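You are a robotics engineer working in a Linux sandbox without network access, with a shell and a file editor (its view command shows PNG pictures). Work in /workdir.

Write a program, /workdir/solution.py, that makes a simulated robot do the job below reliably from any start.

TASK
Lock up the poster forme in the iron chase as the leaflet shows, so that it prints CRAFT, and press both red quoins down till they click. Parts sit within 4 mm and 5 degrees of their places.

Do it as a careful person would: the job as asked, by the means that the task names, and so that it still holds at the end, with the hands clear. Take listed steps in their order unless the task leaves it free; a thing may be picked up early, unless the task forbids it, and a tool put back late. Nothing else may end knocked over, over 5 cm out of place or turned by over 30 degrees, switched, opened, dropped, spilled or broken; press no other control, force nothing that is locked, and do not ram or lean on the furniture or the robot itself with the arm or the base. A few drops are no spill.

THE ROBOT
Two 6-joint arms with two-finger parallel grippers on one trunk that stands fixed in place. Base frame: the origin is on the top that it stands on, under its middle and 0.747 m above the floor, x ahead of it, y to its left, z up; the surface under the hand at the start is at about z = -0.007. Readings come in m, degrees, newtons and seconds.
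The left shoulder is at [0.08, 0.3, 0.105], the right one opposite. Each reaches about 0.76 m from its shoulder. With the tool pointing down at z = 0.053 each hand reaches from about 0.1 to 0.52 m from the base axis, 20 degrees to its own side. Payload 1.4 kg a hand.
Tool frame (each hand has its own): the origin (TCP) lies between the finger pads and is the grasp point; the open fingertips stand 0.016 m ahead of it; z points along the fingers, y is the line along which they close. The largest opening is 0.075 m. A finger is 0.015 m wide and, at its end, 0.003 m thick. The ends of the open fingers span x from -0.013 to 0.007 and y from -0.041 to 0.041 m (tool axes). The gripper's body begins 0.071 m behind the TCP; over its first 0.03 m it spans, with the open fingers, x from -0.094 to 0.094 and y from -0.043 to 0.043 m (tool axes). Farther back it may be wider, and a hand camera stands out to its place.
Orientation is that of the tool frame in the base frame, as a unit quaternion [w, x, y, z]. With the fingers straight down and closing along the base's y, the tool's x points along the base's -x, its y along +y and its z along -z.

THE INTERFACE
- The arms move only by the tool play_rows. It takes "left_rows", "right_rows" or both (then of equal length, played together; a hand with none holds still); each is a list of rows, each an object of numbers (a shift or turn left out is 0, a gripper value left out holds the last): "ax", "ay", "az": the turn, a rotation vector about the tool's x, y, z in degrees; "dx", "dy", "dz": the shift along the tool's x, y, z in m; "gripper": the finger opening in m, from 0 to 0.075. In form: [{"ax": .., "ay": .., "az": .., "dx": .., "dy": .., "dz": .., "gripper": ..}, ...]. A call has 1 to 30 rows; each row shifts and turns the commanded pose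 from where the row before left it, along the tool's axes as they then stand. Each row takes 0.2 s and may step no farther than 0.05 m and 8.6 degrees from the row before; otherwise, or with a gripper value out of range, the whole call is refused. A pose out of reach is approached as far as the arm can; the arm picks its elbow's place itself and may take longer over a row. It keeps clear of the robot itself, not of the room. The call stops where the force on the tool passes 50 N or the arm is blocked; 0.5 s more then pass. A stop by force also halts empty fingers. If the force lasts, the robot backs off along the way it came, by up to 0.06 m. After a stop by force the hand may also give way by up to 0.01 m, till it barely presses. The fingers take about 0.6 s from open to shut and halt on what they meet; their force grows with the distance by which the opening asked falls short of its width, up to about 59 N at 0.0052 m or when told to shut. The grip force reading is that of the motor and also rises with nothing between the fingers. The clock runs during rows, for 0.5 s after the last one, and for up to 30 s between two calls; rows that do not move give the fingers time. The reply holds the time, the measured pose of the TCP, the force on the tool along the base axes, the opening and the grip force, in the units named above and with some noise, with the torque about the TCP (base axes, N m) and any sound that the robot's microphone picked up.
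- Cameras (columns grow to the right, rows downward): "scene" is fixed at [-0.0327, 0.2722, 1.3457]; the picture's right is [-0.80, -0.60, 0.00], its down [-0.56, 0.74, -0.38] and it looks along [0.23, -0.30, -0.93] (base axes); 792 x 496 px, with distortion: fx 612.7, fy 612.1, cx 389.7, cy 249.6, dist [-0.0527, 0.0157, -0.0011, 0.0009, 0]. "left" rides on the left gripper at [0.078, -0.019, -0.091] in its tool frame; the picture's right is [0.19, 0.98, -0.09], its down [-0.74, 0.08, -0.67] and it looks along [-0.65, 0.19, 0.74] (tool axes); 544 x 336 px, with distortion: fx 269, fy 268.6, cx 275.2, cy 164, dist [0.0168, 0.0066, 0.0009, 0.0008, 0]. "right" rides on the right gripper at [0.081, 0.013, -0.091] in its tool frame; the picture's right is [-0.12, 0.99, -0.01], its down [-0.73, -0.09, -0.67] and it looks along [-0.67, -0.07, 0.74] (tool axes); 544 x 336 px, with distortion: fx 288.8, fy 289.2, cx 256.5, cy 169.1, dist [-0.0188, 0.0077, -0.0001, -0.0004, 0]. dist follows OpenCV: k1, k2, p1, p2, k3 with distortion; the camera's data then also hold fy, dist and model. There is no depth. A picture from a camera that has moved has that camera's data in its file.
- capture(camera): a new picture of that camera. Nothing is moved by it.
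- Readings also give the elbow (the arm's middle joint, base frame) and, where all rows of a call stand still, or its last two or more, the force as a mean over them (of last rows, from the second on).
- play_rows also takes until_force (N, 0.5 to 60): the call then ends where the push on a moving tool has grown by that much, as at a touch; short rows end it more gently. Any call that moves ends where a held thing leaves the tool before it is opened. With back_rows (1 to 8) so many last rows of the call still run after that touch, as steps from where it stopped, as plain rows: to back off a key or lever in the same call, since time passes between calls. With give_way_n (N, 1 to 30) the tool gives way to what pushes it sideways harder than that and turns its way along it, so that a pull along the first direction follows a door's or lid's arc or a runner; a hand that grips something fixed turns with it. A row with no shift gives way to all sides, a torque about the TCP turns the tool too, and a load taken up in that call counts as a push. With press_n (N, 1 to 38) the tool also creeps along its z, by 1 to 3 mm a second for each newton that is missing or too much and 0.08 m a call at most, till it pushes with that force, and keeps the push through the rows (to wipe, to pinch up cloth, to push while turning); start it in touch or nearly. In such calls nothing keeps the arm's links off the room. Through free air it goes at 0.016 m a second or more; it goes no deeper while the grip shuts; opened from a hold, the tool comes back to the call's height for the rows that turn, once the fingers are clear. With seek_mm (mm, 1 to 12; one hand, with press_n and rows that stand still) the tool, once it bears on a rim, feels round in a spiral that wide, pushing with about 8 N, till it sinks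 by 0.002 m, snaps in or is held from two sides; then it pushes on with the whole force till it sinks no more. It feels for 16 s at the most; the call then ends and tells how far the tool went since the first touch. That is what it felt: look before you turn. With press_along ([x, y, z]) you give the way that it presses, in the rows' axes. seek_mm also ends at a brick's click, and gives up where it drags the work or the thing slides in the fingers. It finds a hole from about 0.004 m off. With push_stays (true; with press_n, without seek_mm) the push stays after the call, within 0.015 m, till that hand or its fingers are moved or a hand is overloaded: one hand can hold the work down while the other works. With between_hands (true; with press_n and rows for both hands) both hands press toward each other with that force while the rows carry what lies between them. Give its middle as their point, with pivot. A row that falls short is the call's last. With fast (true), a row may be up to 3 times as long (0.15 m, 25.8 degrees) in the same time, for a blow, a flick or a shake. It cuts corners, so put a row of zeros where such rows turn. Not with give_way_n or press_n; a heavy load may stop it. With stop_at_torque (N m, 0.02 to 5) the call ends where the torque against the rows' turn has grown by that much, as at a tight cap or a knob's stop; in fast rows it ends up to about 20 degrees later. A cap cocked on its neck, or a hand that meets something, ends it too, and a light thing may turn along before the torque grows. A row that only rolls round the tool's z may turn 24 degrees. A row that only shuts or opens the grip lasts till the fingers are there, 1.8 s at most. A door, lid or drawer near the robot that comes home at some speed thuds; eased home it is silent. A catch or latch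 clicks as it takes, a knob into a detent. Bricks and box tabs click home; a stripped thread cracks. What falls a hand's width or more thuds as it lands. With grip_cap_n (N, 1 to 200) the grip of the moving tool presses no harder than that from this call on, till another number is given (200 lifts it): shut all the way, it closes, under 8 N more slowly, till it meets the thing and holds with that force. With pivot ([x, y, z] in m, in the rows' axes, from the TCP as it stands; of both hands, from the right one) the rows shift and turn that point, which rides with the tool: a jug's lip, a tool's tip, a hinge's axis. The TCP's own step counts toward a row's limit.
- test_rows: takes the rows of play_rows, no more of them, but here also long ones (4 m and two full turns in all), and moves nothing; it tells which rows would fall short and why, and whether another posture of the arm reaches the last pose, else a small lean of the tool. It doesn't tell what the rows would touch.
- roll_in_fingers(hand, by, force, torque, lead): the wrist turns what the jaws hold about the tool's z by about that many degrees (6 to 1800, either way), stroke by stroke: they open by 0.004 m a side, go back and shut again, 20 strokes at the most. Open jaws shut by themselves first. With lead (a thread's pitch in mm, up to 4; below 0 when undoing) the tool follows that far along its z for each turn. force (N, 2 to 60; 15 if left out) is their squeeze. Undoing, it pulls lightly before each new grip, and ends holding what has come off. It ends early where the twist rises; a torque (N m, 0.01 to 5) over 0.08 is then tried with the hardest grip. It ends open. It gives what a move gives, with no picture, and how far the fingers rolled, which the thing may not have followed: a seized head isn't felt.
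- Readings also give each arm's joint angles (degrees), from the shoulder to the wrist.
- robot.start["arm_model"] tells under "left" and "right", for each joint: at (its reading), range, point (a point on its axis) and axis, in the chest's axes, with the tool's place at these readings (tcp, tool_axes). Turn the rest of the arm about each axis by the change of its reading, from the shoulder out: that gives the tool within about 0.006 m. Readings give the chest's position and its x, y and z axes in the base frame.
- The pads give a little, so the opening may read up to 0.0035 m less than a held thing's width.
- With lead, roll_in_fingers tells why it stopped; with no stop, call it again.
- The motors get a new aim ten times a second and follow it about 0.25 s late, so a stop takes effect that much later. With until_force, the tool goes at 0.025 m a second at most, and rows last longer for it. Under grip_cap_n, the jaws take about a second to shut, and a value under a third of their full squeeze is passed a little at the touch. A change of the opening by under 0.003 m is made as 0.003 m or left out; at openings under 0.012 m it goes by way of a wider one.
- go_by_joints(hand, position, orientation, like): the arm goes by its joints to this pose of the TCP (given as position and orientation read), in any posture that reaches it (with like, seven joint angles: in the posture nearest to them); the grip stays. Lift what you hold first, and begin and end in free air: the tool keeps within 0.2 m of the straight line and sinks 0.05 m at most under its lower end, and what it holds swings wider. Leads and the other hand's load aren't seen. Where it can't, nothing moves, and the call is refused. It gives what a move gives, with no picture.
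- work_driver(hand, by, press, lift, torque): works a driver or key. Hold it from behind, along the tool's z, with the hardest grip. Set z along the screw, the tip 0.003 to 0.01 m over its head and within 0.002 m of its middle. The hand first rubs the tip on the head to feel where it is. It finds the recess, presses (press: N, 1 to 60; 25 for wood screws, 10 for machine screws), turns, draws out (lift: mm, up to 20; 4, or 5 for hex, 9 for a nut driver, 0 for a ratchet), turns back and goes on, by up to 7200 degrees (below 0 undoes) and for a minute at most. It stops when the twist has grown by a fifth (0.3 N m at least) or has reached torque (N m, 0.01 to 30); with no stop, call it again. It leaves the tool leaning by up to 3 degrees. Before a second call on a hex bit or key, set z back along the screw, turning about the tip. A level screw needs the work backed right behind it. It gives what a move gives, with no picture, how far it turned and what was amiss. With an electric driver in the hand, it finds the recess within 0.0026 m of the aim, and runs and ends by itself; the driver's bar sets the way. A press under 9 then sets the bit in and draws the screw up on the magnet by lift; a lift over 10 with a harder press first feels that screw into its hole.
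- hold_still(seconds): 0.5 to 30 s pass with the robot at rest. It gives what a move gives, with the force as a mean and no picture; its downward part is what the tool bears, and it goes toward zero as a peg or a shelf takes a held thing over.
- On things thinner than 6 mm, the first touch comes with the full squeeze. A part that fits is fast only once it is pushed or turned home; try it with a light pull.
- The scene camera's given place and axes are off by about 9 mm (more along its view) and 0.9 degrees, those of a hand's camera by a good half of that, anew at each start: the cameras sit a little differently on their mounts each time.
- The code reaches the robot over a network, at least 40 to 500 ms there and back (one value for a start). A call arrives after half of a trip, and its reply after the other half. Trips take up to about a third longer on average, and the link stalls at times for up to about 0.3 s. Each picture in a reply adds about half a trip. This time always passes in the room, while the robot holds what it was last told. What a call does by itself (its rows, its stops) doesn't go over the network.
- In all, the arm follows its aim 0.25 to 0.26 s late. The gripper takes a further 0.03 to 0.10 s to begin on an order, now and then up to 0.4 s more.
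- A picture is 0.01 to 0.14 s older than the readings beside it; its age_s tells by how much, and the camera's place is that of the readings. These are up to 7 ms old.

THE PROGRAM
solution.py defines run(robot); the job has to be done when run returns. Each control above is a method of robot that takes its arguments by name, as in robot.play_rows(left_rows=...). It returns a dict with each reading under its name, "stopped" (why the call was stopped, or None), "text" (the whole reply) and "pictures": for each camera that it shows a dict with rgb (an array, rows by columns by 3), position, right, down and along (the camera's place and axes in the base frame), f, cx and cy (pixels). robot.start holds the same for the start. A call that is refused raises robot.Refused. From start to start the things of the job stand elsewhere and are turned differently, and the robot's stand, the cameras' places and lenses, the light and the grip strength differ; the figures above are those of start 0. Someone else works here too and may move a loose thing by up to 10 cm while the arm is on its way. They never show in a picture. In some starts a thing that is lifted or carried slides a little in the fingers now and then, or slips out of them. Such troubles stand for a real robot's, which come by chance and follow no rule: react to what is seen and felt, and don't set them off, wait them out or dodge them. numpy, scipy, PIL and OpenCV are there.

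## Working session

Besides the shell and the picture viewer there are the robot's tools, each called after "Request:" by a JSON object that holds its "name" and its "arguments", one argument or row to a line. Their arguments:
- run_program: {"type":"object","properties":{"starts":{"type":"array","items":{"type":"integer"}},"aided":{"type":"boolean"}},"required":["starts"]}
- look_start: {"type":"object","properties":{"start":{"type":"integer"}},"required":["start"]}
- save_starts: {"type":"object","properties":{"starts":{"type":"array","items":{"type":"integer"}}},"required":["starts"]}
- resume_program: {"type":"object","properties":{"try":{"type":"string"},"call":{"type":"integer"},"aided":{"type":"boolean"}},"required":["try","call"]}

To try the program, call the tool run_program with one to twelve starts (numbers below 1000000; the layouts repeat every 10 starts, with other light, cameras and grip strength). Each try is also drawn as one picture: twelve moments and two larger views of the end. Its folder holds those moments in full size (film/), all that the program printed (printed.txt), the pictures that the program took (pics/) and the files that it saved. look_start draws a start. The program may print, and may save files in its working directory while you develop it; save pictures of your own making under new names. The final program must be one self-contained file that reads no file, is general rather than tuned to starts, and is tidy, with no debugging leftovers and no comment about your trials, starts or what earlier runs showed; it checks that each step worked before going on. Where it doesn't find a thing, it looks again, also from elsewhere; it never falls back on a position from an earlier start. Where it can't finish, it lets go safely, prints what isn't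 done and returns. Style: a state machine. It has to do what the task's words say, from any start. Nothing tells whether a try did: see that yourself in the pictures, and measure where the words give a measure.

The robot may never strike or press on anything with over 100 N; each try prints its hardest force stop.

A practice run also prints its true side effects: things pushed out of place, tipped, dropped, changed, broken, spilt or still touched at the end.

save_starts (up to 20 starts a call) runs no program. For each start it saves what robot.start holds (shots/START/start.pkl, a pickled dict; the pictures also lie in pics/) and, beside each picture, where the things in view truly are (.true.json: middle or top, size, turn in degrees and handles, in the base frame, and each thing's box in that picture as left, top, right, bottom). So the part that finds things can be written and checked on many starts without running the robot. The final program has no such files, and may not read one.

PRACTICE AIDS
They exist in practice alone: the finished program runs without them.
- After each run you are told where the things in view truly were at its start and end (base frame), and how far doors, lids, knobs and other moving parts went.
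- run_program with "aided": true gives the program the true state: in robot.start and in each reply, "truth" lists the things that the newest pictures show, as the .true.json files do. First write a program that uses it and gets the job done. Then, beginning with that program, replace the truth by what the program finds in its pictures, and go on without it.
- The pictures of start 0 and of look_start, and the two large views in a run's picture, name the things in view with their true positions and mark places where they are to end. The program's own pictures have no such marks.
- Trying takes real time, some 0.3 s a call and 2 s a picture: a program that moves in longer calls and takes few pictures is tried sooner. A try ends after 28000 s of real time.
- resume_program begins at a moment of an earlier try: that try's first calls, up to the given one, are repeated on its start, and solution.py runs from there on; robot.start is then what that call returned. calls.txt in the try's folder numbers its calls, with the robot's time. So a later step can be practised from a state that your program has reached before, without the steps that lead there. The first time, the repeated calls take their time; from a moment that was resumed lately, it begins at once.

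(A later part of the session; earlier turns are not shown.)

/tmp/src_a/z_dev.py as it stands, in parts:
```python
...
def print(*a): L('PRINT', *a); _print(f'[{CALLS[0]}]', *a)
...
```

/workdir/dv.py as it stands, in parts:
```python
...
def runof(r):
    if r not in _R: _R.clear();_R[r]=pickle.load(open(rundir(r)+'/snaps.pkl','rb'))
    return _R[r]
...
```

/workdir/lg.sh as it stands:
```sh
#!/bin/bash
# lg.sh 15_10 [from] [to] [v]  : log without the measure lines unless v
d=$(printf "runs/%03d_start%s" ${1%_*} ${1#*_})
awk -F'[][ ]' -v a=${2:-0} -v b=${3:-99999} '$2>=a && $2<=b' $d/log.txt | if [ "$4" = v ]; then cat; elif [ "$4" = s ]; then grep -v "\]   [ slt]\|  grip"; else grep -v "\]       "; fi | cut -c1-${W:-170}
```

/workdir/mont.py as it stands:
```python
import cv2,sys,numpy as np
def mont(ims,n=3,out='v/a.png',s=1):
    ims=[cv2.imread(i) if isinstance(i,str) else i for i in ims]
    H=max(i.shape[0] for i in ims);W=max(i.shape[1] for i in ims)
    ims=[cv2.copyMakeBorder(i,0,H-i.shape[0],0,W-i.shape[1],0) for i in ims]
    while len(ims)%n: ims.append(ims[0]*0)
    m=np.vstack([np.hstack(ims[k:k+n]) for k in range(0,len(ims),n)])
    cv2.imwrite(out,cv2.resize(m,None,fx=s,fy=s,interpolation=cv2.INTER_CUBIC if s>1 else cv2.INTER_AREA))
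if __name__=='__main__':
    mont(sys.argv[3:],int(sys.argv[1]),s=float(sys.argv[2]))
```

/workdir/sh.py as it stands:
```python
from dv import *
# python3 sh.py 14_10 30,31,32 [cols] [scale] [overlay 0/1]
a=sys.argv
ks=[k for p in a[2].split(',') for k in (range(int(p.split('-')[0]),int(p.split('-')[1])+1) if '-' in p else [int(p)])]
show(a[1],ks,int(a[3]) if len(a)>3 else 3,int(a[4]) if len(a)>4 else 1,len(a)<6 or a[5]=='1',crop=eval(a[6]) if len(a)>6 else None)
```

```bash
cd /workdir && ls runs/017_start13 runs/017_start13/film; ./lg.sh 17_13 440 620 | head -150
```

```text
runs/017_start13:
calls.txt
film
film.png
log.txt
pics
printed.txt
snaps.pkl
solution.py

runs/017_start13/film:
00_0s.png
01_43s.png
02_80s.png
03_105s.png
04_182s.png
05_252s.png
06_353s.png
07_487s.png
08_670s.png
09_785s.png
10_920s.png
11_1053s.png
[440 777s] PICK side strip cpu 68
[440 777s]   grasp right w 16.1 cost 0.2 tilt 8 at (464.9 -281.7 -0.0) 
[442 783s]   travel right (461.8 -283.9 66.4) err (0.4 -0.6 -0.4)
[443 783s]   look #97 right (462.1 -284.2 65.7) <3.1 36.5 71.6 68.4 85.0 -30.7>
[444 785s]   slide n=1 miss 0.9/3.0 (0.2 -0.5 0.6) z (41.4) F [0.9, -0.2, 0.6]
[445 785s]   look #98 right (462.1 -284.4 42.1) <3.2 37.2 75.8 63.5 85.0 -31.1>
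[447 790s]   slide n=2 miss 0.8/1.5 (0.1 -0.6 -0.4) z (21.4) F [0.2, 0.0, 0.5]
[448 791s]   grip (0.0 15.1)
[449 794s]   slide n=1 miss 2.4/inf (1.0 -0.4 -2.1) z (65.9) F [1.0, -0.5, 0.0]
[449 794s] SET side strip cpu 68
[451 798s]   travel right (305.0 -9.1 70.5) err (2.2 0.8 -0.3)
[452 798s]   look #99 right (307.4 -7.9 70.4) <45.7 29.5 80.5 65.8 93.0 36.3>
[453 801s]   slide n=1 miss 1.9/2.0 (-0.1 -0.2 -1.9) z (52.4) F [0.9, -0.4, 0.2]
[454 801s]   look #100 right (304.6 -8.5 50.6) <45.8 30.4 83.6 62.6 93.0 37.1>
[457 807s]   slide n=3 miss 0.9/1.0 (0.7 0.5 0.1) z (50.6) F [1.4, 1.2, 0.1]
[458 810s]   slide n=1 miss 1.4/2.0 (-0.6 -1.0 0.7) z (27.3) F [-0.6, -0.6, 0.4]
[459 810s]   look #101 right (304.2 -9.3 28.2) <45.8 31.5 87.1 58.1 92.9 36.9>
[463 818s]   slide n=4 miss 0.4/1.0 (-0.2 -0.3 0.0) z (25.7) F [0.5, -0.1, 0.6]
[464 820s]   grip (20.1 20.2)
[465 822s]   slide n=1 miss 0.4/inf (0.2 0.1 0.2) z (70.7) F [-0.2, 0.8, -1.0]
[466 822s]   look #102 right (308.3 -5.9 71.1) <45.2 31.0 77.8 68.0 92.9 36.9>
[466 822s]   => side strip (8.1 2.6 -0.1)<0.5> true (7.7 -1.8) 0 z3 t0
[466 822s] SNUG side strip cpu 71
[469 826s]   travel right (317.2 -21.7 55.9) err (0.4 -1.1 0.2)
[470 826s]   look #103 right (317.7 -23.0 56.2) <37.7 31.7 82.2 64.2 79.7 29.8>
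[474 834s]   slide n=4 miss 1.3/1.5 (0.5 0.6 1.0) z (45.9) F [-0.8, -0.1, -0.7]
[475 837s]   slide n=1 miss 0.8/1.5 (0.2 -0.0 0.8) z (25.9) F [-0.5, 0.4, 0.7]
[476 840s]   slide n=1 miss 1.4/1.5 (0.2 -1.2 -0.7) z (25.9) F [-1.8, -0.8, -0.1]
[477 841s]   slide n=1 miss 1.7/inf (0.7 1.1 -1.1) z (27.2) F [0.5, 1.1, 0.3]
[478 844s]   slide n=1 miss 2.6/inf (1.7 -0.6 -1.8) z (71.1) F [-0.1, -0.2, -0.4]
[479 844s]   look #104 right (318.2 -12.5 69.3) <38.6 32.8 77.4 67.7 79.2 30.6>
[479 844s]   => side strip (0.5 0.3 -0.3)<0.1> true (0.8 -0.7) 0 z3 t0
[481 849s]   travel right (216.9 -403.7 287.0) err (-1.0 0.6 3.3)
[483 849s] PICK side quoin cpu 72
[483 849s]   grasp left w 18.9 cost 4.7 tilt 0 at (213.3 297.5 -0.4) 
[485 854s]   travel left (213.4 295.9 72.8) err (-1.3 -0.3 -0.7)
[486 854s]   look #105 left (212.6 295.8 72.1) <-15.1 -23.7 137.1 66.3 89.7 76.2>
[487 856s]   slide n=1 miss 1.5/3.0 (-1.2 -0.2 -0.6) z (47.8) F [0.2, -0.7, 0.3]
[488 856s]   look #106 left (212.9 300.8 47.3) <-17.0 -21.8 141.6 59.7 90.1 74.7>
[489 859s]   slide n=1 miss 1.4/1.5 (-1.3 0.1 0.4) z (27.8) F [0.0, -0.1, -0.1]
[490 860s]   grip (0.0 18.2)
[491 863s]   slide n=1 miss 1.1/inf (0.7 0.2 0.8) z (72.7) F [-0.6, 0.2, -1.0]
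[491 863s] SET side quoin cpu 72
[493 868s]   travel left (313.3 -14.6 81.4) err (1.7 1.8 2.1)
[494 868s]   look #107 left (315.8 -12.7 83.8) <45.6 35.2 69.2 73.6 88.9 55.5>
[495 871s]   slide n=1 miss 0.8/2.0 (0.3 0.3 0.5) z (53.3) F [-0.4, -0.2, 1.0]
[496 871s]   look #108 left (314.9 -13.2 53.9) <45.7 36.3 74.3 67.8 88.8 55.0>
[497 873s]   slide n=1 miss 0.7/1.0 (-0.1 0.6 -0.2) z (51.2) F [-1.2, 0.6, -0.5]
[498 875s]   slide n=1 miss 1.6/2.0 (-0.4 0.8 -1.3) z (38.2) F [-0.2, -1.0, 0.1]
[499 876s]   grip (22.9 23.0)
[500 879s]   slide n=1 miss 0.9/inf (-0.2 0.3 -0.8) z (81.8) F [0.1, 0.8, -0.2]
[501 879s]   look #109 left (314.0 -13.4 80.9) <45.5 36.1 68.4 74.4 88.6 54.7>
[501 879s]   => side quoin (-0.4 -1.2 2.8)<-0.3> true (-0.2 1.0) 0 z5 t0
[503 879s] PICK foot quoin cpu 76
[503 879s]   grasp left w 18.9 cost 6.8 tilt 12 at (452.4 163.3 -0.3) 
[505 889s]   travel left (449.4 165.6 72.4) err (-0.6 0.4 -1.0)
[506 889s]   look #110 left (449.5 167.0 71.8) <25.7 22.8 92.3 51.6 92.2 -77.4>
[507 892s]   slide n=1 miss 1.0/3.0 (0.4 0.8 0.2) z (47.5) F [0.7, 0.4, 0.8]
[508 892s]   look #111 left (449.6 165.9 47.5) <26.1 24.3 96.0 46.6 91.9 -77.2>
[509 895s]   slide n=1 miss 1.5/1.5 (-0.5 1.4 -0.0) z (27.5) F [0.3, -0.5, 0.1]
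[510 896s]   grip (0.0 18.5)
[511 899s]   slide n=1 miss 2.3/inf (-1.0 0.5 -2.0) z (72.1) F [0.5, 0.3, -0.7]
[511 899s] SET foot quoin cpu 76
[513 902s]   travel left (235.7 79.7 81.1) err (0.0 -0.3 -0.6)
[514 902s]   look #112 left (234.7 79.3 80.8) <55.4 11.6 103.3 63.8 88.8 -25.5>
[515 906s]   slide n=1 miss 0.8/2.0 (-0.1 0.8 0.2) z (48.7) F [0.2, -0.2, 0.5]
[516 906s]   look #113 left (234.8 78.9 48.9) <55.5 11.8 110.3 54.7 89.0 -24.8>
[520 914s]   slide n=4 miss 1.0/1.0 (-0.7 0.5 -0.3) z (47.8) F [-0.1, 1.1, -0.5]
[521 916s]   slide n=1 miss 1.4/2.0 (-0.9 0.9 0.5) z (34.8) F [0.1, -0.1, 1.2]
[522 918s]   grip (22.9 23.0)
[523 920s]   slide n=1 miss 0.3/inf (0.1 0.3 0.0) z (80.3) F [-0.9, -0.2, -1.0]
[524 920s]   look #114 left (234.2 79.1 80.3) <55.5 10.6 104.5 62.6 89.7 -24.3>
[524 920s]   => foot quoin (0.3 -0.2 0.7)<-0.4> true (0.2 -0.3) 0 z5 t0
[524 920s] PRESS side quoin cpu 78
[527 926s]   travel left (313.4 -15.2 71.7) err (-0.4 0.1 0.4)
[528 926s]   look #115 left (312.3 -14.6 72.0) <45.8 35.4 71.6 71.3 88.8 55.2>
[529 930s]   slide n=1 miss 0.8/1.0 (0.2 0.7 -0.3) z (46.7) F [-0.2, -0.3, -0.2]
[530 932s]   ! play_rows None {'heard': 'snap'}
[530 932s]   press 8 (318.0 -19.2 34.2) [1.5, 0.8, 8.9]
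[532 935s]   press 16 (317.1 -20.1 33.8) [0.9, 0.2, 12.5]
[534 939s]   press 26 (316.3 -20.1 32.9) [0.9, 1.7, 17.2]
[536 942s]   press 38 (316.4 -19.7 32.8) [1.7, 3.9, 20.6]
[538 945s]   slide n=1 miss 2.1/inf (1.8 0.8 -0.8) z (86.3) F [0.4, -1.3, 0.6]
[539 945s]   look #116 left (315.1 -13.4 85.4) <44.5 31.5 74.7 68.4 86.6 54.6>
[539 945s] PRINT PRESS: the side quoin did not click
[539 945s] RECOVER side quoin cpu 79
[539 945s] PRESS side quoin cpu 79
[542 949s]   travel left (314.1 -14.3 72.9) err (0.3 -0.8 -0.0)
[543 949s]   look #117 left (314.4 -15.1 72.9) <45.8 36.1 70.4 72.0 88.4 54.4>
[547 958s]   slide n=4 miss 1.0/1.0 (-0.5 -0.1 -0.8) z (47.9) F [-0.4, 0.1, -0.3]
[548 960s]   press 8 (314.7 -20.6 34.8) [2.7, -1.8, 6.9]
[550 964s]   press 16 (314.2 -20.9 33.8) [1.9, -0.4, 12.3]
[552 967s]   press 26 (314.0 -21.0 33.0) [1.4, 1.9, 18.3]
[554 970s]   press 38 (313.8 -20.7 32.7) [0.5, 3.9, 21.2]
[556 974s]   slide n=1 miss 3.4/inf (1.0 1.5 -2.8) z (85.7) F [0.3, -0.3, -1.1]
[557 974s]   look #118 left (311.7 -13.3 82.9) <44.9 31.3 75.5 68.1 86.8 54.3>
[557 974s] PRINT PRESS: the side quoin did not click
[557 974s] RECOVER side quoin cpu 80
[557 974s] PRESS side quoin cpu 80
[560 977s]   travel left (314.4 -13.8 71.0) err (0.5 0.9 -0.5)
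[561 977s]   look #119 left (314.8 -12.9 70.5) <45.7 35.6 71.6 71.1 88.8 54.6>
[562 980s]   slide n=1 miss 0.7/1.0 (0.6 0.4 0.0) z (46.0) F [-1.2, 0.1, 0.2]
[563 983s]   press 8 (316.5 -20.4 34.2) [1.8, -1.0, 10.0]
[565 986s]   press 16 (316.3 -20.4 33.9) [1.6, 0.3, 12.2]
[567 990s]   press 26 (316.4 -20.4 33.1) [1.6, 1.6, 18.2]
[569 993s]   press 38 (315.9 -19.4 32.4) [1.4, 3.8, 22.3]
[571 996s]   slide n=1 miss 1.5/inf (0.7 1.0 -0.9) z (85.5) F [0.2, -0.1, -0.3]
[572 996s]   look #120 left (314.0 -13.0 84.7) <44.5 31.9 74.3 69.0 86.3 53.8>
[572 996s] PRINT PRESS: the side quoin did not click
[572 996s] RECOVER side quoin cpu 81
[572 996s] PRESS side quoin cpu 81
[575 1000s]   travel left (313.8 -14.2 72.5) err (-0.4 0.8 0.1)
[576 1000s]   look #121 left (313.3 -13.4 72.7) <45.8 35.6 71.2 71.7 88.6 54.5>
[580 1009s]   slide n=4 miss 0.8/1.0 (0.1 0.1 -0.8) z (47.5) F [0.6, -0.3, 0.0]
[581 1012s]   press 8 (317.9 -21.7 34.7) [1.8, -0.3, 6.7]
[583 1015s]   press 16 (316.9 -22.4 33.8) [1.0, 1.1, 12.0]
[585 1018s]   press 26 (316.8 -22.4 33.1) [-0.2, 2.7, 16.5]
[587 1022s]   press 38 (316.4 -22.1 32.7) [0.1, 3.9, 21.2]
[589 1025s]   slide n=1 miss 1.2/inf (1.0 0.5 0.2) z (85.7) F [0.7, 1.0, -0.1]
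[590 1025s]   look #122 left (314.7 -16.1 85.9) <44.9 31.3 74.8 67.9 86.7 54.3>
[590 1025s] PRINT PRESS: the side quoin did not click
[590 1025s] RECOVER side quoin cpu 83
[590 1025s] PRESS side quoin cpu 83
[593 1028s]   travel left (313.4 -14.7 72.3) err (1.0 -0.6 0.5)
[594 1028s]   look #123 left (314.3 -15.2 72.8) <46.0 35.8 70.7 71.7 88.7 54.6>
[595 1032s]   slide n=1 miss 0.9/1.0 (-0.3 -0.1 0.8) z (47.3) F [-0.6, -0.2, 0.4]
[596 1034s]   press 8 (314.8 -20.6 34.1) [1.1, 0.5, 8.6]
[598 1037s]   press 16 (314.6 -20.7 33.8) [1.3, 0.2, 11.3]
[600 1041s]   press 26 (314.5 -20.5 32.8) [1.1, 1.3, 18.7]
[602 1044s]   press 38 (314.5 -20.3 32.6) [0.1, 4.7, 21.0]
[604 1047s]   slide n=1 miss 0.9/inf (0.7 0.4 -0.2) z (86.0) F [-0.7, 0.8, -0.9]
[605 1047s]   look #124 left (312.7 -14.1 85.8) <45.0 31.2 75.0 68.3 86.9 54.1>
[605 1047s] PRINT PRESS: the side quoin did not click
[605 1047s] LEAVE side quoin cpu 84
[607 1053s]   travel left (215.8 390.6 272.8) err (-2.4 0.5 2.0)
[607 1053s] END head strip (-0.1 0.2 -0.3)<-0.0> true (-0.4 1.1) 0 z3 t0; letter T (-0.1 0.2 0.1)<-0.1> true (-0.5 0.7) 0 z3 t0; letter F (-0.0 0.3 0.0)<-0.2> true (-0.2 
```

View /workdir/start0/pics/000_scene.png

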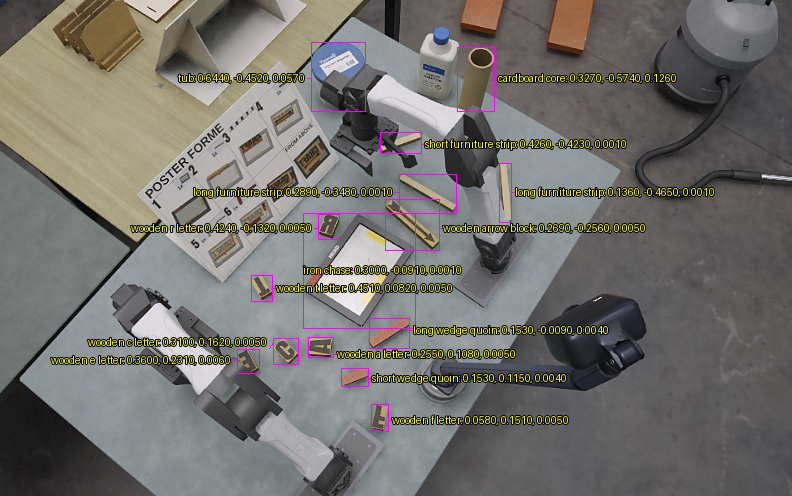

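```bash
cd /workdir && export OMP_NUM_THREADS=1 OPENBLAS_NUM_THREADS=1 && python3 sh.py 17_13 105-116 3 1 0
```

```text
(no output)
```

View /workdir/v/a.png

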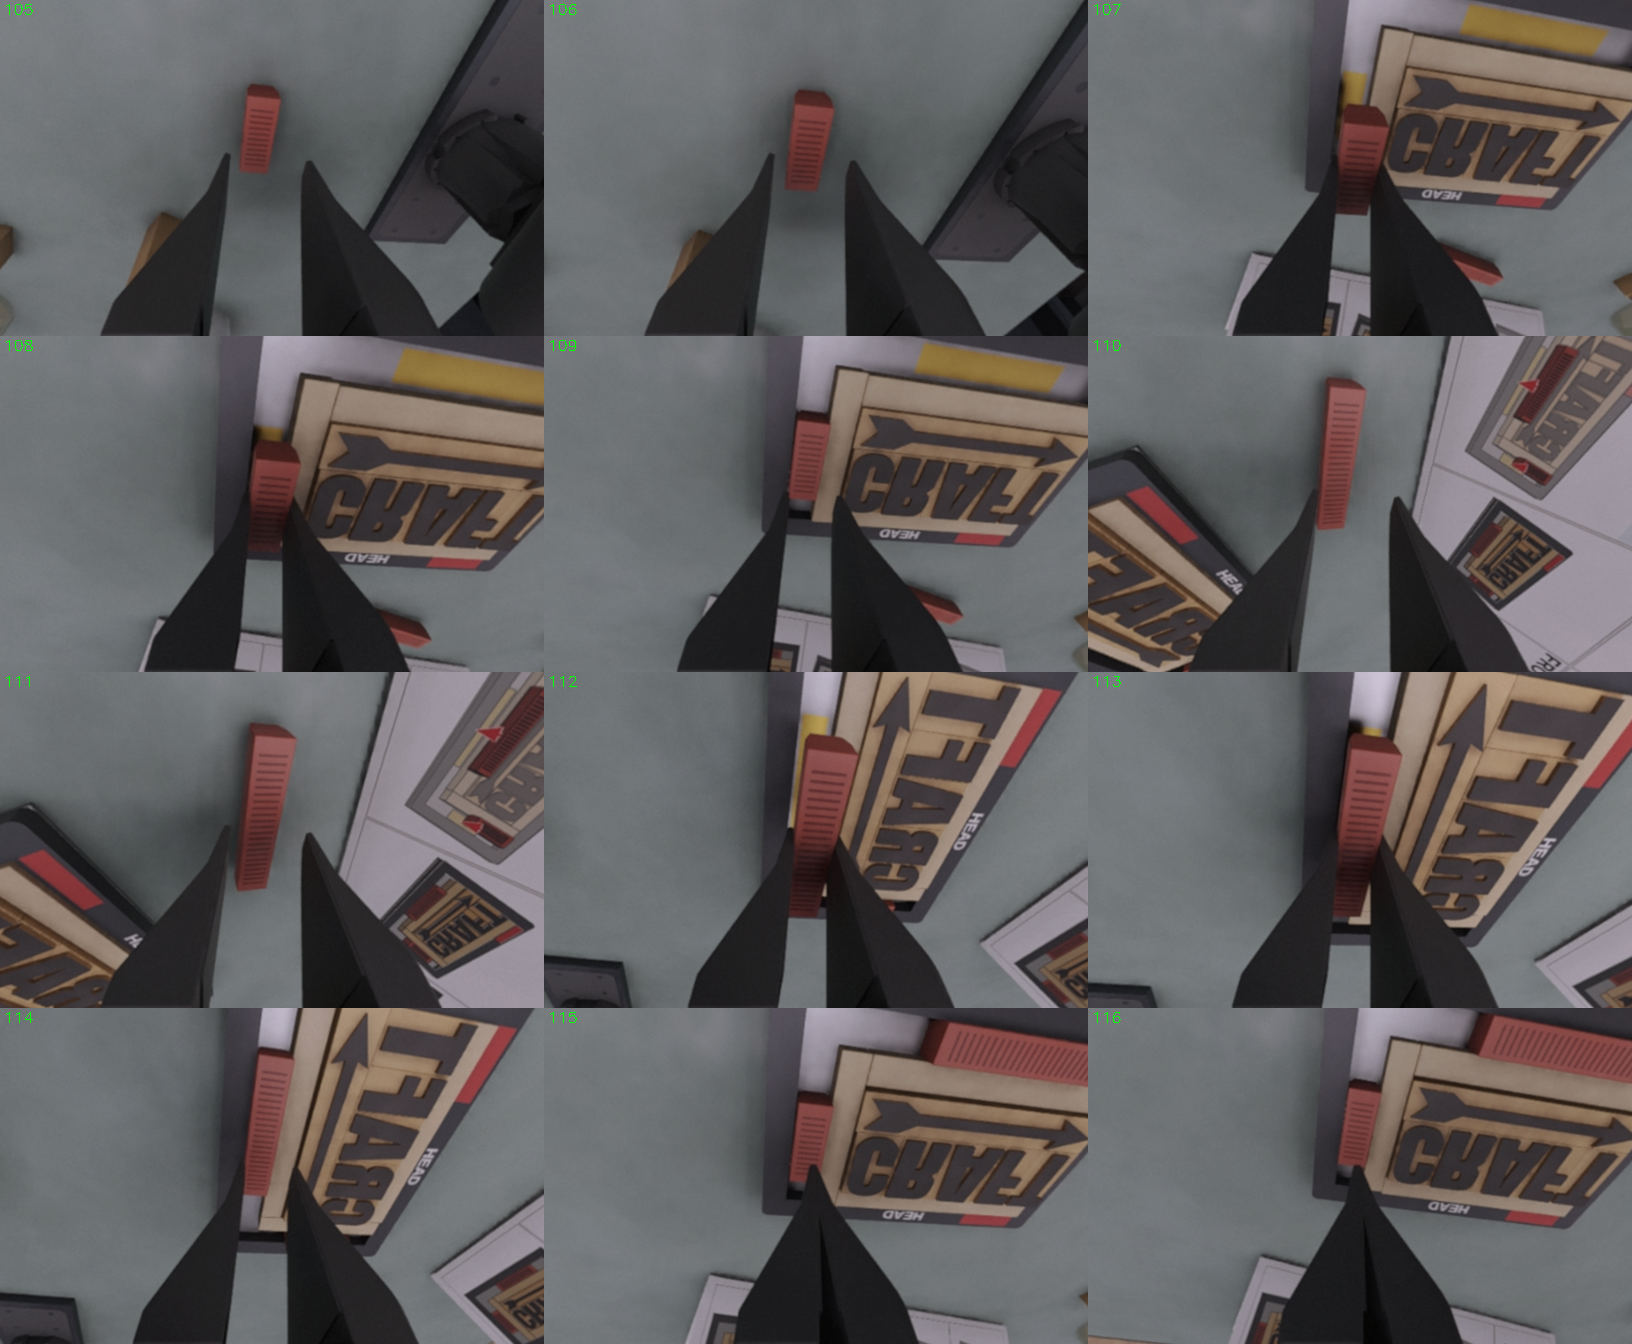

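```bash
cd /workdir && export OMP_NUM_THREADS=1 OPENBLAS_NUM_THREADS=1 && python3 sh.py 17_13 106,107,108,111,112,113 3 5 1 "(225,40,335,160)"; python3 - <<'E'
from dv import *
R=runof('17_13')
for k in (105,109,114,116,124):
    for t in R['snaps'][k]['truth']:
        if 'quoin' in t['name'] or 'chase' in t['name']: print(k,t)
E
```

```text
105 {'name': 'iron chase', 'centre': [0.295, 0.069, -0.001], 'size': [0.225, 0.16, 0.015], 'yaw': -81.0, 'tilt': 0, 'foot_top_z': [-0.008, 0.007]}
105 {'name': 'long wedge quoin', 'centre': [0.457, 0.163, 0.002], 'size': [0.095, 0.019, 0.021], 'yaw': -103.0, 'tilt': 0, 'foot_top_z': [-0.008, 0.012]}
105 {'name': 'short wedge quoin', 'centre': [0.221, 0.302, 0.002], 'size': [0.019, 0.053, 0.021], 'yaw': 1.0, 'tilt': 0, 'foot_top_z': [-0.008, 0.013]}
109 {'name': 'iron chase', 'centre': [0.295, 0.069, -0.001], 'size': [0.225, 0.16, 0.015], 'yaw': -81.0, 'tilt': 0, 'foot_top_z': [-0.008, 0.007]}
109 {'name': 'long wedge quoin', 'centre': [0.457, 0.163, 0.002], 'size': [0.095, 0.019, 0.021], 'yaw': -103.0, 'tilt': 0, 'foot_top_z': [-0.008, 0.012]}
109 {'name': 'short wedge quoin', 'centre': [0.319, -0.013, 0.007], 'size': [0.019, 0.053, 0.021], 'yaw': -81.0, 'tilt': 0, 'foot_top_z': [-0.003, 0.018]}
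114 {'name': 'iron chase', 'centre': [0.295, 0.069, -0.001], 'size': [0.225, 0.16, 0.015], 'yaw': -81.0, 'tilt': 0, 'foot_top_z': [-0.008, 0.007]}
114 {'name': 'long wedge quoin', 'centre': [0.24, 0.078, 0.007], 'size': [0.095, 0.019, 0.021], 'yaw': -81.0, 'tilt': 0, 'foot_top_z': [-0.003, 0.018]}
114 {'name': 'short wedge quoin', 'centre': [0.319, -0.013, 0.007], 'size': [0.019, 0.053, 0.021], 'yaw': -81.0, 'tilt': 0, 'foot_top_z': [-0.003, 0.018]}
116 {'name': 'iron chase', 'centre': [0.295, 0.069, -0.001], 'size': [0.225, 0.16, 0.015], 'yaw': -81.0, 'tilt': 0, 'foot_top_z': [-0.008, 0.007]}
116 {'name': 'long wedge quoin', 'centre': [0.24, 0.078, 0.007], 'size': [0.095, 0.019, 0.021], 'yaw': -81.0, 'tilt': 0, 'foot_top_z': [-0.003, 0.018]}
116 {'name': 'short wedge quoin', 'centre': [0.319, -0.013, 0.006], 'size': [0.019, 0.053, 0.021], 'yaw': -81.0, 'tilt': 0, 'foot_top_z': [-0.004, 0.017]}
124 {'name': 'iron chase', 'centre': [0.295, 0.069, -0.001], 'size': [0.225, 0.16, 0.015], 'yaw': -81.0, 'tilt': 0, 'foot_top_z': [-0.008, 0.007]}
124 {'name': 'long wedge quoin', 'centre': [0.24, 0.078, 0.007], 'size': [0.095, 0.019, 0.021], 'yaw': -81.0, 'tilt': 0, 'foot_top_z': [-0.003, 0.018]}
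124 {'name': 'short wedge quoin', 'centre': [0.319, -0.014, 0.006], 'size': [0.019, 0.053, 0.021], 'yaw': -81.0, 'tilt': 0, 'foot_top_z': [-0.004, 0.017]}
```

View /workdir/v/a.png

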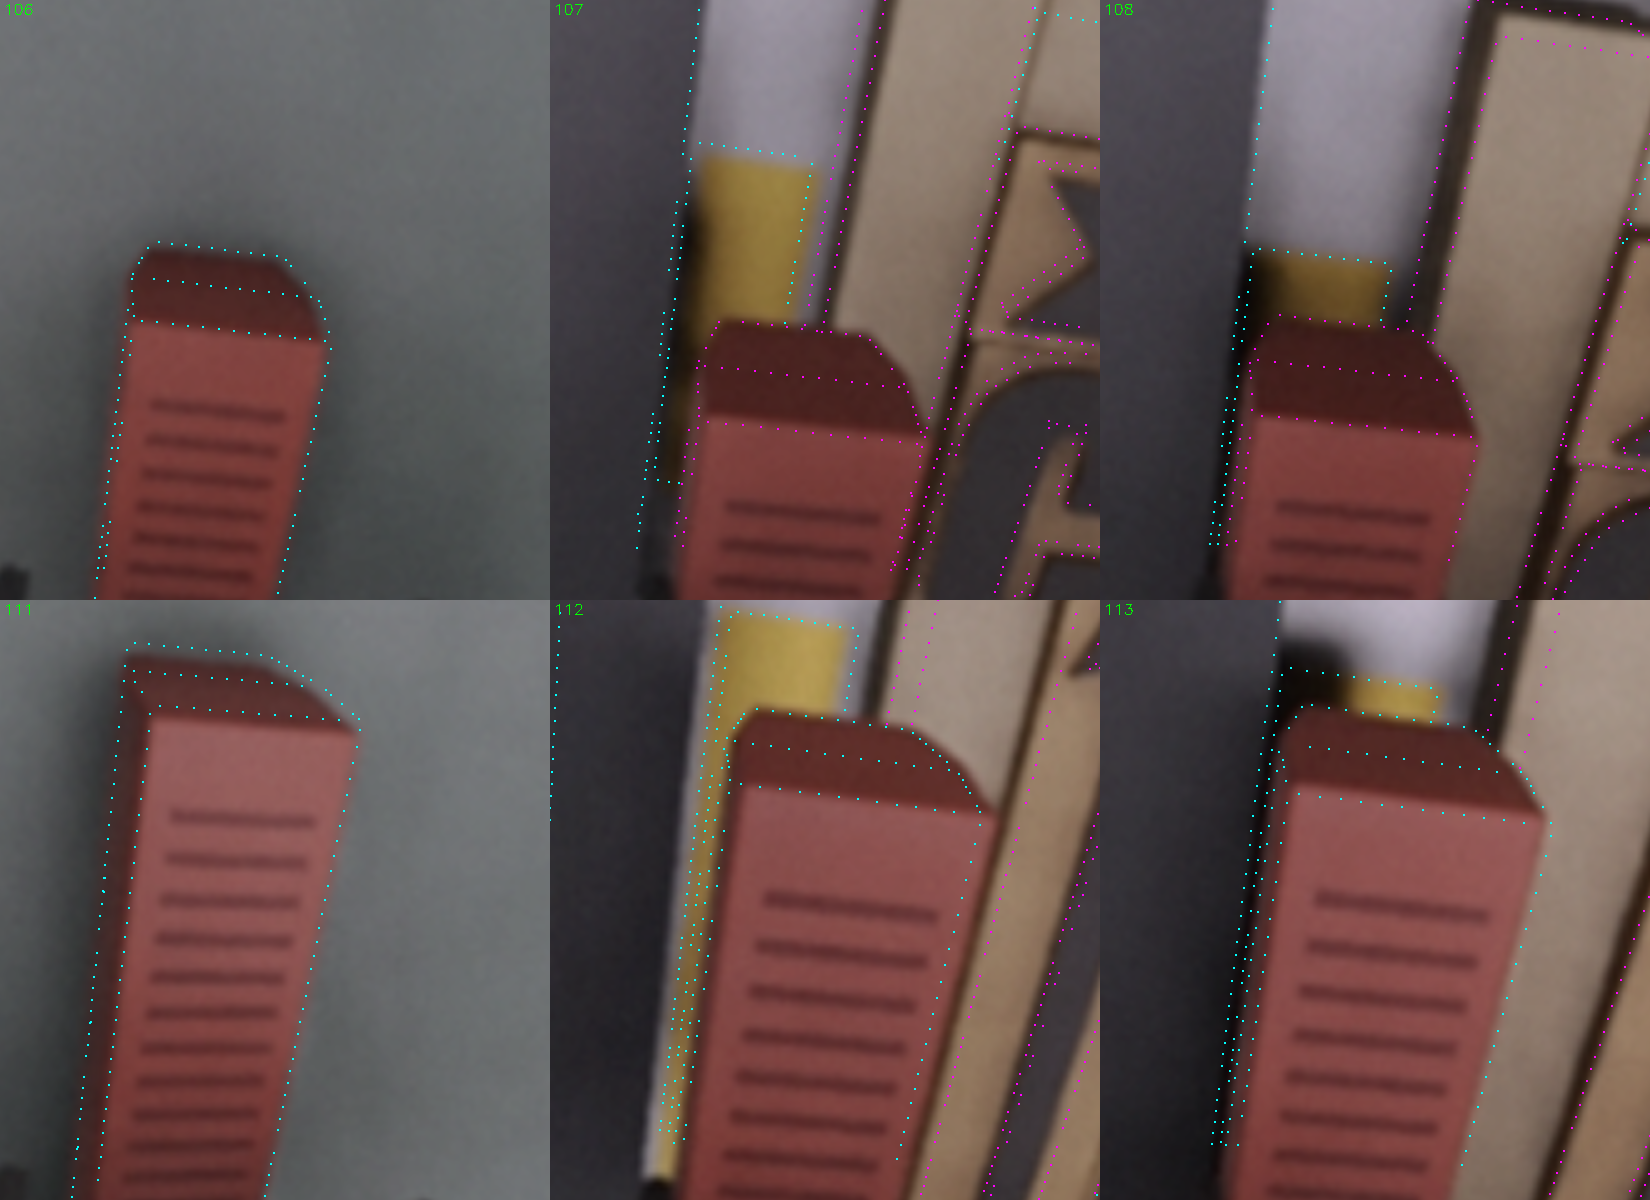

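```bash
cd /workdir && W=200 ./lg.sh 17_13 380 440 v | grep -v "  [TFARC] in\|arrow in\|quoin" | head -90; W=220 ./lg.sh 17_11 476 492
```

```text
[380 677s]   look #87 right (384.0 -148.8 40.5) <22.5 27.5 91.3 57.0 90.7 15.0>
[380 677s]       long strip  sup 1.00 n 201 mis 0.03 res 0.18 d (1.7 0.1 -0.6) <-0.1 0.0 0.2>
[380 677s]       short strip  sup 1.00 n 209 mis 0.10 res 0.15 d (0.7 -0.3 0.2) <-0.0 -0.1 0.0>
[382 681s]   slide n=2 miss 0.6/1.5 (0.5 -0.3 -0.2) z (21.3) F [0.0, -0.1, 0.1]
[383 682s]   grip (0.0 15.1)
[384 685s]   slide n=1 miss 3.9/inf (1.1 -0.6 -3.7) z (65.7) F [0.0, 0.1, -1.4]
[384 685s] SET foot strip cpu 63
[386 690s]   travel right (242.6 70.0 70.6) err (1.9 -0.3 -0.5)
[387 690s]   look #88 right (245.3 69.4 69.5) <62.4 36.6 68.9 70.4 83.4 -36.0>
[387 690s]       long strip held sup 0.97 n 127 mis 0.19 res 0.20 d (0.9 -0.8 0.3) <-0.6 -0.4 0.2>
[387 690s]       chase  sup 1.00 n 362 mis 0.02 res 0.43 d (-1.5 -0.8 -0.1) <-0.0 -0.0 -0.1>
[387 690s]       long strip in sup 0.99 n 126 mis 0.06 res 0.21 d (-0.1 -0.1 -0.0) <-0.0 0.0 -0.1>
[388 692s]   slide n=1 miss 1.6/2.0 (1.1 -0.2 1.0) z (52.7) F [0.1, 0.5, 0.3]
[389 692s]   look #89 right (243.1 69.7 53.7) <62.9 36.9 72.1 67.1 83.3 -35.8>
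[389 692s]       long strip held sup 1.00 n 122 mis 0.19 res 0.12 d (0.3 -0.1 0.1) <-0.4 0.2 0.0>
[389 692s]       chase  sup 0.97 n 304 mis 0.02 res 0.35 d (-0.3 -0.2 0.2) <0.0 -0.0 -0.0>
[389 692s]       long strip in sup 0.96 n 117 mis 0.13 res 0.22 d (-0.0 -0.0 -0.0) <-0.0 0.0 -0.0>
[390 695s]   slide n=1 miss 0.5/1.0 (0.3 -0.0 -0.2) z (50.6) F [-1.6, -1.4, 0.0]
[391 697s]   slide n=1 miss 1.3/2.0 (0.0 -0.3 1.2) z (27.3) F [0.2, -0.2, -0.5]
[392 697s]   look #90 right (241.9 69.7 28.4) <62.6 38.1 75.9 62.4 82.6 -35.5>
[392 697s]       long strip held sup 1.00 n 119 mis 0.13 res 0.16 d (0.0 -0.1 0.1) <-0.2 -0.0 -0.0>
[392 697s]       chase  sup 0.93 n 277 mis 0.03 res 0.37 d (0.3 0.4 -0.0) <-0.0 -0.0 -0.1>
[392 697s]       long strip in sup 0.85 n 67 mis 0.14 res 0.31 d (0.0 0.0 0.0) <0.0 -0.0 0.0>
[394 702s]   slide n=2 miss 0.7/1.0 (0.6 0.0 -0.3) z (25.7) F [-0.5, -1.6, -0.7]
[395 704s]   grip (20.1 20.2)
[396 706s]   slide n=1 miss 4.5/inf (-0.6 -0.4 -4.4) z (70.5) F [-0.5, -0.2, 0.3]
[397 706s]   look #91 right (242.3 74.6 66.1) <62.1 39.3 65.0 73.1 81.7 -35.3>
[397 706s]       chase  sup 0.98 n 346 mis 0.06 res 0.49 d (-0.2 1.6 -0.6) <-0.1 -0.1 0.2>
[397 706s]       long strip in sup 0.99 n 111 mis 0.11 res 0.21 d (0.0 -0.0 0.0) <-0.0 0.0 -0.0>
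[397 706s]       long strip in sup 0.97 n 136 mis 0.08 res 0.22 d (-2.8 5.3 -0.3) <-0.1 0.0 -0.5>
[397 706s]   => foot strip (3.1 -12.2 -0.2)<-0.5> true (3.7 -12.4) 0 z3 t0
[397 706s] SNUG foot strip cpu 65
[400 710s]   travel right (225.1 71.8 55.9) err (-0.2 0.8 -1.3)
[401 710s]   look #92 right (224.7 72.7 54.4) <69.9 37.4 72.3 67.8 96.7 -29.1>
[401 710s]       chase  sup 0.94 n 352 mis 0.04 res 0.44 d (-0.6 -1.0 -0.4) <-0.1 0.0 0.0>
[401 710s]       long strip in sup 0.89 n 120 mis 0.08 res 0.22 d (-0.1 0.0 0.0) <0.0 0.0 0.0>
[401 710s]       long strip in NONE sight 0.46
[403 714s]   slide n=2 miss 1.3/1.5 (-0.2 -0.6 -1.2) z (45.9) F [0.0, 1.1, 0.6]
[405 717s] PRINT SNUG: the right hand is held up
[405 717s] RECOVER foot strip cpu 66
[406 720s]   slide n=1 miss 3.4/inf (-0.6 -1.4 -3.0) z (77.5) F [-0.4, 0.6, 0.0]
[406 720s] SNUG foot strip cpu 66
[409 722s]   travel right (225.1 71.8 55.9) err (-0.6 0.8 1.9)
[410 722s]   look #93 right (224.4 72.6 57.7) <69.8 37.2 72.1 68.1 97.0 -28.7>
[410 722s]       chase  sup 0.97 n 362 mis 0.03 res 0.31 d (0.6 -0.0 -0.0) <-0.0 -0.0 0.0>
[410 722s]       long strip in sup 0.90 n 115 mis 0.08 res 0.22 d (-0.0 0.0 0.0) <0.0 0.0 0.0>
[410 722s]       long strip in NONE sight 0.48
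[414 731s]   slide n=4 miss 0.9/1.5 (0.4 -0.7 0.4) z (45.9) F [0.9, 0.6, 0.3]
[418 740s]   slide n=4 miss 1.5/1.5 (1.2 0.7 -0.1) z (25.9) F [0.8, -0.3, 0.7]
[424 753s]   slide n=6 miss 2.2/1.5 (-1.0 -1.8 -0.6) z (25.9) F [0.1, -0.1, -0.7]
[425 755s]   slide n=1 miss 1.9/inf (-1.0 0.7 -1.4) z (27.3) F [0.8, 1.6, -0.4]
[426 757s]   slide n=1 miss 1.6/inf (-0.1 0.4 -1.6) z (70.8) F [-0.9, -0.5, -0.4]
[427 757s]   look #94 right (236.9 73.3 69.1) <68.3 38.9 66.6 72.4 96.8 -30.6>
[427 757s]       chase  sup 0.97 n 361 mis 0.02 res 0.26 d (0.0 -0.5 -0.2) <-0.0 -0.0 0.2>
[427 757s]       long strip in sup 0.93 n 110 mis 0.07 res 0.23 d (-0.1 -0.1 0.0) <-0.0 0.0 0.1>
[427 757s]       long strip in NONE sight 0.48
[427 757s]   => foot strip (3.0 0.0 -0.2)<-0.5> true (4.7 0.6) 0 z3 t0
[427 757s] SNUG foot strip cpu 67
[430 763s]   travel right (266.9 -7.7 55.9) err (0.6 -1.3 0.1)
[431 763s]   look #95 right (266.6 -8.6 55.5) <44.1 25.1 92.2 59.6 80.0 36.2>
[431 763s]       chase  sup 0.92 n 376 mis 0.02 res 0.27 d (0.7 0.2 0.6) <0.0 0.1 0.1>
[431 763s]       long strip in sup 0.84 n 69 mis 0.04 res 0.32 d (-0.0 0.0 0.0) <0.0 0.0 -0.0>
[431 763s]       long strip in sup 1.00 n 323 mis 0.12 res 0.16 d (-2.3 -0.2 -0.0) <-0.0 -0.0 0.5>
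[432 766s]   slide n=1 miss 1.4/1.5 (0.8 -0.7 -0.8) z (45.9) F [-1.0, -0.2, -0.1]
[433 768s]   slide n=1 miss 1.0/1.5 (0.7 -0.5 0.1) z (25.9) F [-0.3, 0.2, 0.7]
[435 773s]   slide n=2 miss 1.3/1.5 (0.8 -0.8 -0.6) z (25.9) F [1.7, -1.0, -0.4]
[436 775s]   slide n=1 miss 2.1/inf (1.4 -0.2 -1.5) z (27.2) F [0.9, 1.2, 0.0]
[437 777s]   slide n=1 miss 1.5/inf (1.4 0.0 -0.6) z (70.7) F [0.8, 1.3, -1.3]
[438 777s]   look #96 right (270.1 -5.0 70.1) <44.1 25.5 88.1 63.3 79.9 36.0>
[438 777s]       chase  sup 0.91 n 373 mis 0.01 res 0.27 d (-0.0 -0.3 -0.1) <-0.0 -0.0 0.1>
[438 777s]       long strip in sup 0.83 n 66 mis 0.02 res 0.28 d (-0.0 -0.1 -0.0) <-0.0 0.0 -0.1>
[438 777s]       short strip  sup 1.00 n 56 mis 0.08 res 0.17 d (-1.4 0.2 -0.9) <0.1 0.1 -0.2>
[438 777s]       long strip in NONE sight 1.00
[438 777s]   => foot strip (2.2 0.2 -0.2)<-0.0> true (-0.5 -0.6) 0 z3 t0
[440 777s] PICK side strip cpu 68
[440 777s]   grasp right w 16.1 cost 0.2 tilt 8 at (464.9 -281.7 -0.0) 
[476 839s]   look #106 right (299.9 -248.7 71.9) <2.7 3.7 115.1 57.9 78.9 1.9>
[476 839s]   => side strip (0.5 0.0 -0.1)<-0.0> true (0.8 0.4) 0 z4 t0
[478 839s] PICK side quoin cpu 64
[478 839s]   grasp right w 53.7 cost 3.5 tilt 16 at (36.9 89.2 -0.1) 
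[480 845s]   travel right (39.2 90.6 73.9) err (-0.9 -2.6 2.6)
[481 845s]   look #107 right (38.2 88.3 76.4) <83.7 41.0 65.3 79.3 76.5 51.7>
[483 850s]   slide n=2 miss 1.8/3.0 (-0.9 -1.4 -0.7) z (48.9) F [0.0, -0.8, -0.4]
[484 850s]   look #108 right (38.4 89.6 48.3) <83.7 42.6 69.0 74.4 76.5 51.3>
[485 852s]   ! play_rows None {'right hand out of reach, approached as far as the arm can': "row 4 (row 4: the arm would meet the robot's body; short by 0.005 m and 0.0 degrees)"}
```

```bash
cd /workdir && for r in 10 11 12 13; do echo == $r; ./lg.sh 17_$r 0 9999 s | grep -A1 "] SET" | grep "=>" | cut -c1-110; done; grep -h -B12 "left the tool" runs/01[4-7]*/log.txt | grep -v "\]       " | cut -c1-160 | head -30
```

```text
== 10
[99 198s]   => head strip (0.3 -6.7 -0.1)<-0.0> true (-0.4 -6.7) 0 z4 t0
[145 271s]   => letter T (-0.0 -8.8 0.0)<0.1> true (-0.4 -9.8) 0 z4 t0
[190 344s]   => letter F (9.1 0.0 -0.0)<0.1> true (8.9 -0.3) 1 z4 t0
[237 416s]   => letter A (0.3 -8.4 -0.1)<-0.1> true (-0.1 -8.9) 0 z4 t0
[282 481s]   => letter R (0.5 -8.6 -0.1)<0.3> true (0.2 -8.3) 0 z4 t0
[334 564s]   => letter C (7.2 -0.1 -0.0)<0.0> true (7.4 -0.0) 0 z4 t0
[379 632s]   => arrow (-0.3 -9.3 -0.1)<-0.4> true (-0.3 -8.8) 0 z4 t0
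[418 696s]   => foot strip (0.1 -8.7 -0.1)<-0.0> true (0.2 -9.6) 0 z4 t0
[458 756s]   => side strip (7.5 3.0 -0.1)<0.1> true (7.7 0.4) 0 z4 t0
== 11
[109 237s]   => head strip (-1.1 -7.6 -0.0)<0.2> true (0.3 -8.3) 1 z4 t0
[158 324s]   => letter T (7.2 0.1 0.0)<0.2> true (6.6 -0.3) 1 z4 t0
[204 402s]   => letter F (0.9 -8.8 -0.1)<0.4> true (0.9 -9.7) 1 z4 t0
[246 468s]   => letter A (0.3 -8.4 -0.0)<0.1> true (0.3 -9.2) 0 z4 t0
[306 572s]   => letter R (0.5 -8.5 -0.0)<0.6> true (0.4 -8.8) 0 z4 t0
[348 642s]   => letter C (1.0 -9.5 -0.1)<-0.2> true (1.8 -9.4) 0 z4 t0
[383 697s]   => arrow (-0.0 -7.9 -0.0)<0.1> true (0.9 -8.7) 1 z4 t0
[420 753s]   => foot strip (0.3 -9.2 0.0)<-0.0> true (1.6 -10.3) 0 z4 t0
[466 824s]   => side strip (7.5 6.4 0.0)<-0.2> true (7.8 0.2) 0 z4 t0
== 12
[100 195s]   => head strip (1.3 -9.8 -0.1)<0.1> true (2.2 -10.0) 0 z4 t0
[145 255s]   => letter T (7.8 -1.7 0.0)<-0.0> true (7.8 -1.8) 0 z4 t0
[190 319s]   => letter F (0.4 -9.3 -0.0)<0.1> true (-0.5 -9.1) 0 z4 t0
[250 406s]   => letter A (0.3 -7.2 -0.1)<-0.0> true (0.5 -6.8) 0 z4 t0
[284 455s]   => letter R (1.0 -8.4 0.0)<0.1> true (0.6 -7.8) -1 z4 t0
[322 513s]   => letter C (0.2 -11.5 -0.0)<-0.0> true (1.0 -12.2) -1 z4 t0
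[363 572s]   => arrow (0.3 -10.0 -0.0)<-0.4> true (0.2 -10.5) -1 z4 t0
[410 647s]   => foot strip (1.3 -9.4 -0.2)<-0.1> true (1.7 -10.7) 0 z4 t0
[450 712s]   => side strip (7.7 -1.5 -0.2)<0.1> true (8.8 -0.9) 0 z4 t0
[508 802s]   => side quoin (0.1 -0.0 1.2)<-1.1> true (0.4 0.7) 0 z6 t0
[533 837s]   => foot quoin (0.8 -0.8 0.5)<-0.3> true (-0.2 -1.1) 0 z6 t0
== 13
[102 220s]   => head strip (0.9 -8.0 -0.1)<0.1> true (0.2 -8.2) 0 z3 t0
[152 309s]   => letter T (10.1 -0.2 -0.0)<0.7> true (10.6 -0.0) 1 z3 t0
[190 370s]   => letter F (0.3 -8.2 -0.0)<0.3> true (0.3 -8.7) 0 z3 t0
[234 442s]   => letter A (0.3 -8.9 -0.1)<-0.4> true (0.6 -8.6) 0 z3 t0
[272 501s]   => letter R (1.0 -7.4 -0.0)<0.8> true (-0.3 -7.9) 0 z3 t0
[307 553s]   => letter C (8.4 -1.0 -0.0)<0.3> true (8.1 -1.0) 0 z3 t0
[358 642s]   => arrow (0.2 -8.5 -0.0)<-0.0> true (0.4 -8.7) 0 z3 t0
[397 706s]   => foot strip (3.1 -12.2 -0.2)<-0.5> true (3.7 -12.4) 0 z3 t0
[466 822s]   => side strip (8.1 2.6 -0.1)<0.5> true (7.7 -1.8) 0 z3 t0
[501 879s]   => side quoin (-0.4 -1.2 2.8)<-0.3> true (-0.2 1.0) 0 z5 t0
[524 920s]   => foot quoin (0.3 -0.2 0.7)<-0.4> true (0.2 -0.3) 0 z5 t0
[263 502s]   travel left (107.5 166.8 69.2) err (-0.4 2.4 0.4)
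[264 502s]   look #62 left (107.7 168.6 69.4) <66.8 7.2 121.0 75.4 89.0 0.5>
[265 505s]   slide n=1 miss 1.9/3.0 (0.6 1.6 0.8) z (44.2) F [-0.4, -0.9, 1.5]
[266 505s]   look #63 left (108.4 168.8 45.0) <66.8 9.8 124.3 69.4 89.4 0.4>
[267 508s]   slide n=1 miss 1.2/1.5 (0.4 0.7 0.8) z (24.2) F [-0.5, -0.4, 0.2]
[268 509s]   grip (0.0 32.8)
[269 511s]   slide n=1 miss 1.1/inf (0.5 -0.1 -0.9) z (69.4) F [-0.5, 0.3, -0.9]
[269 511s] SET letter R cpu 46
[271 514s]   ! play_rows stopped in row 11 (left hand): the held thing left the tool; the commanded pose is now the measured one {'stopped in row 11 (left hand)
[272 516s] PRINT SET: the left arm stopped: stopped in row 11 (left hand): the held thing left the tool; the commanded pose is now the measured one
```

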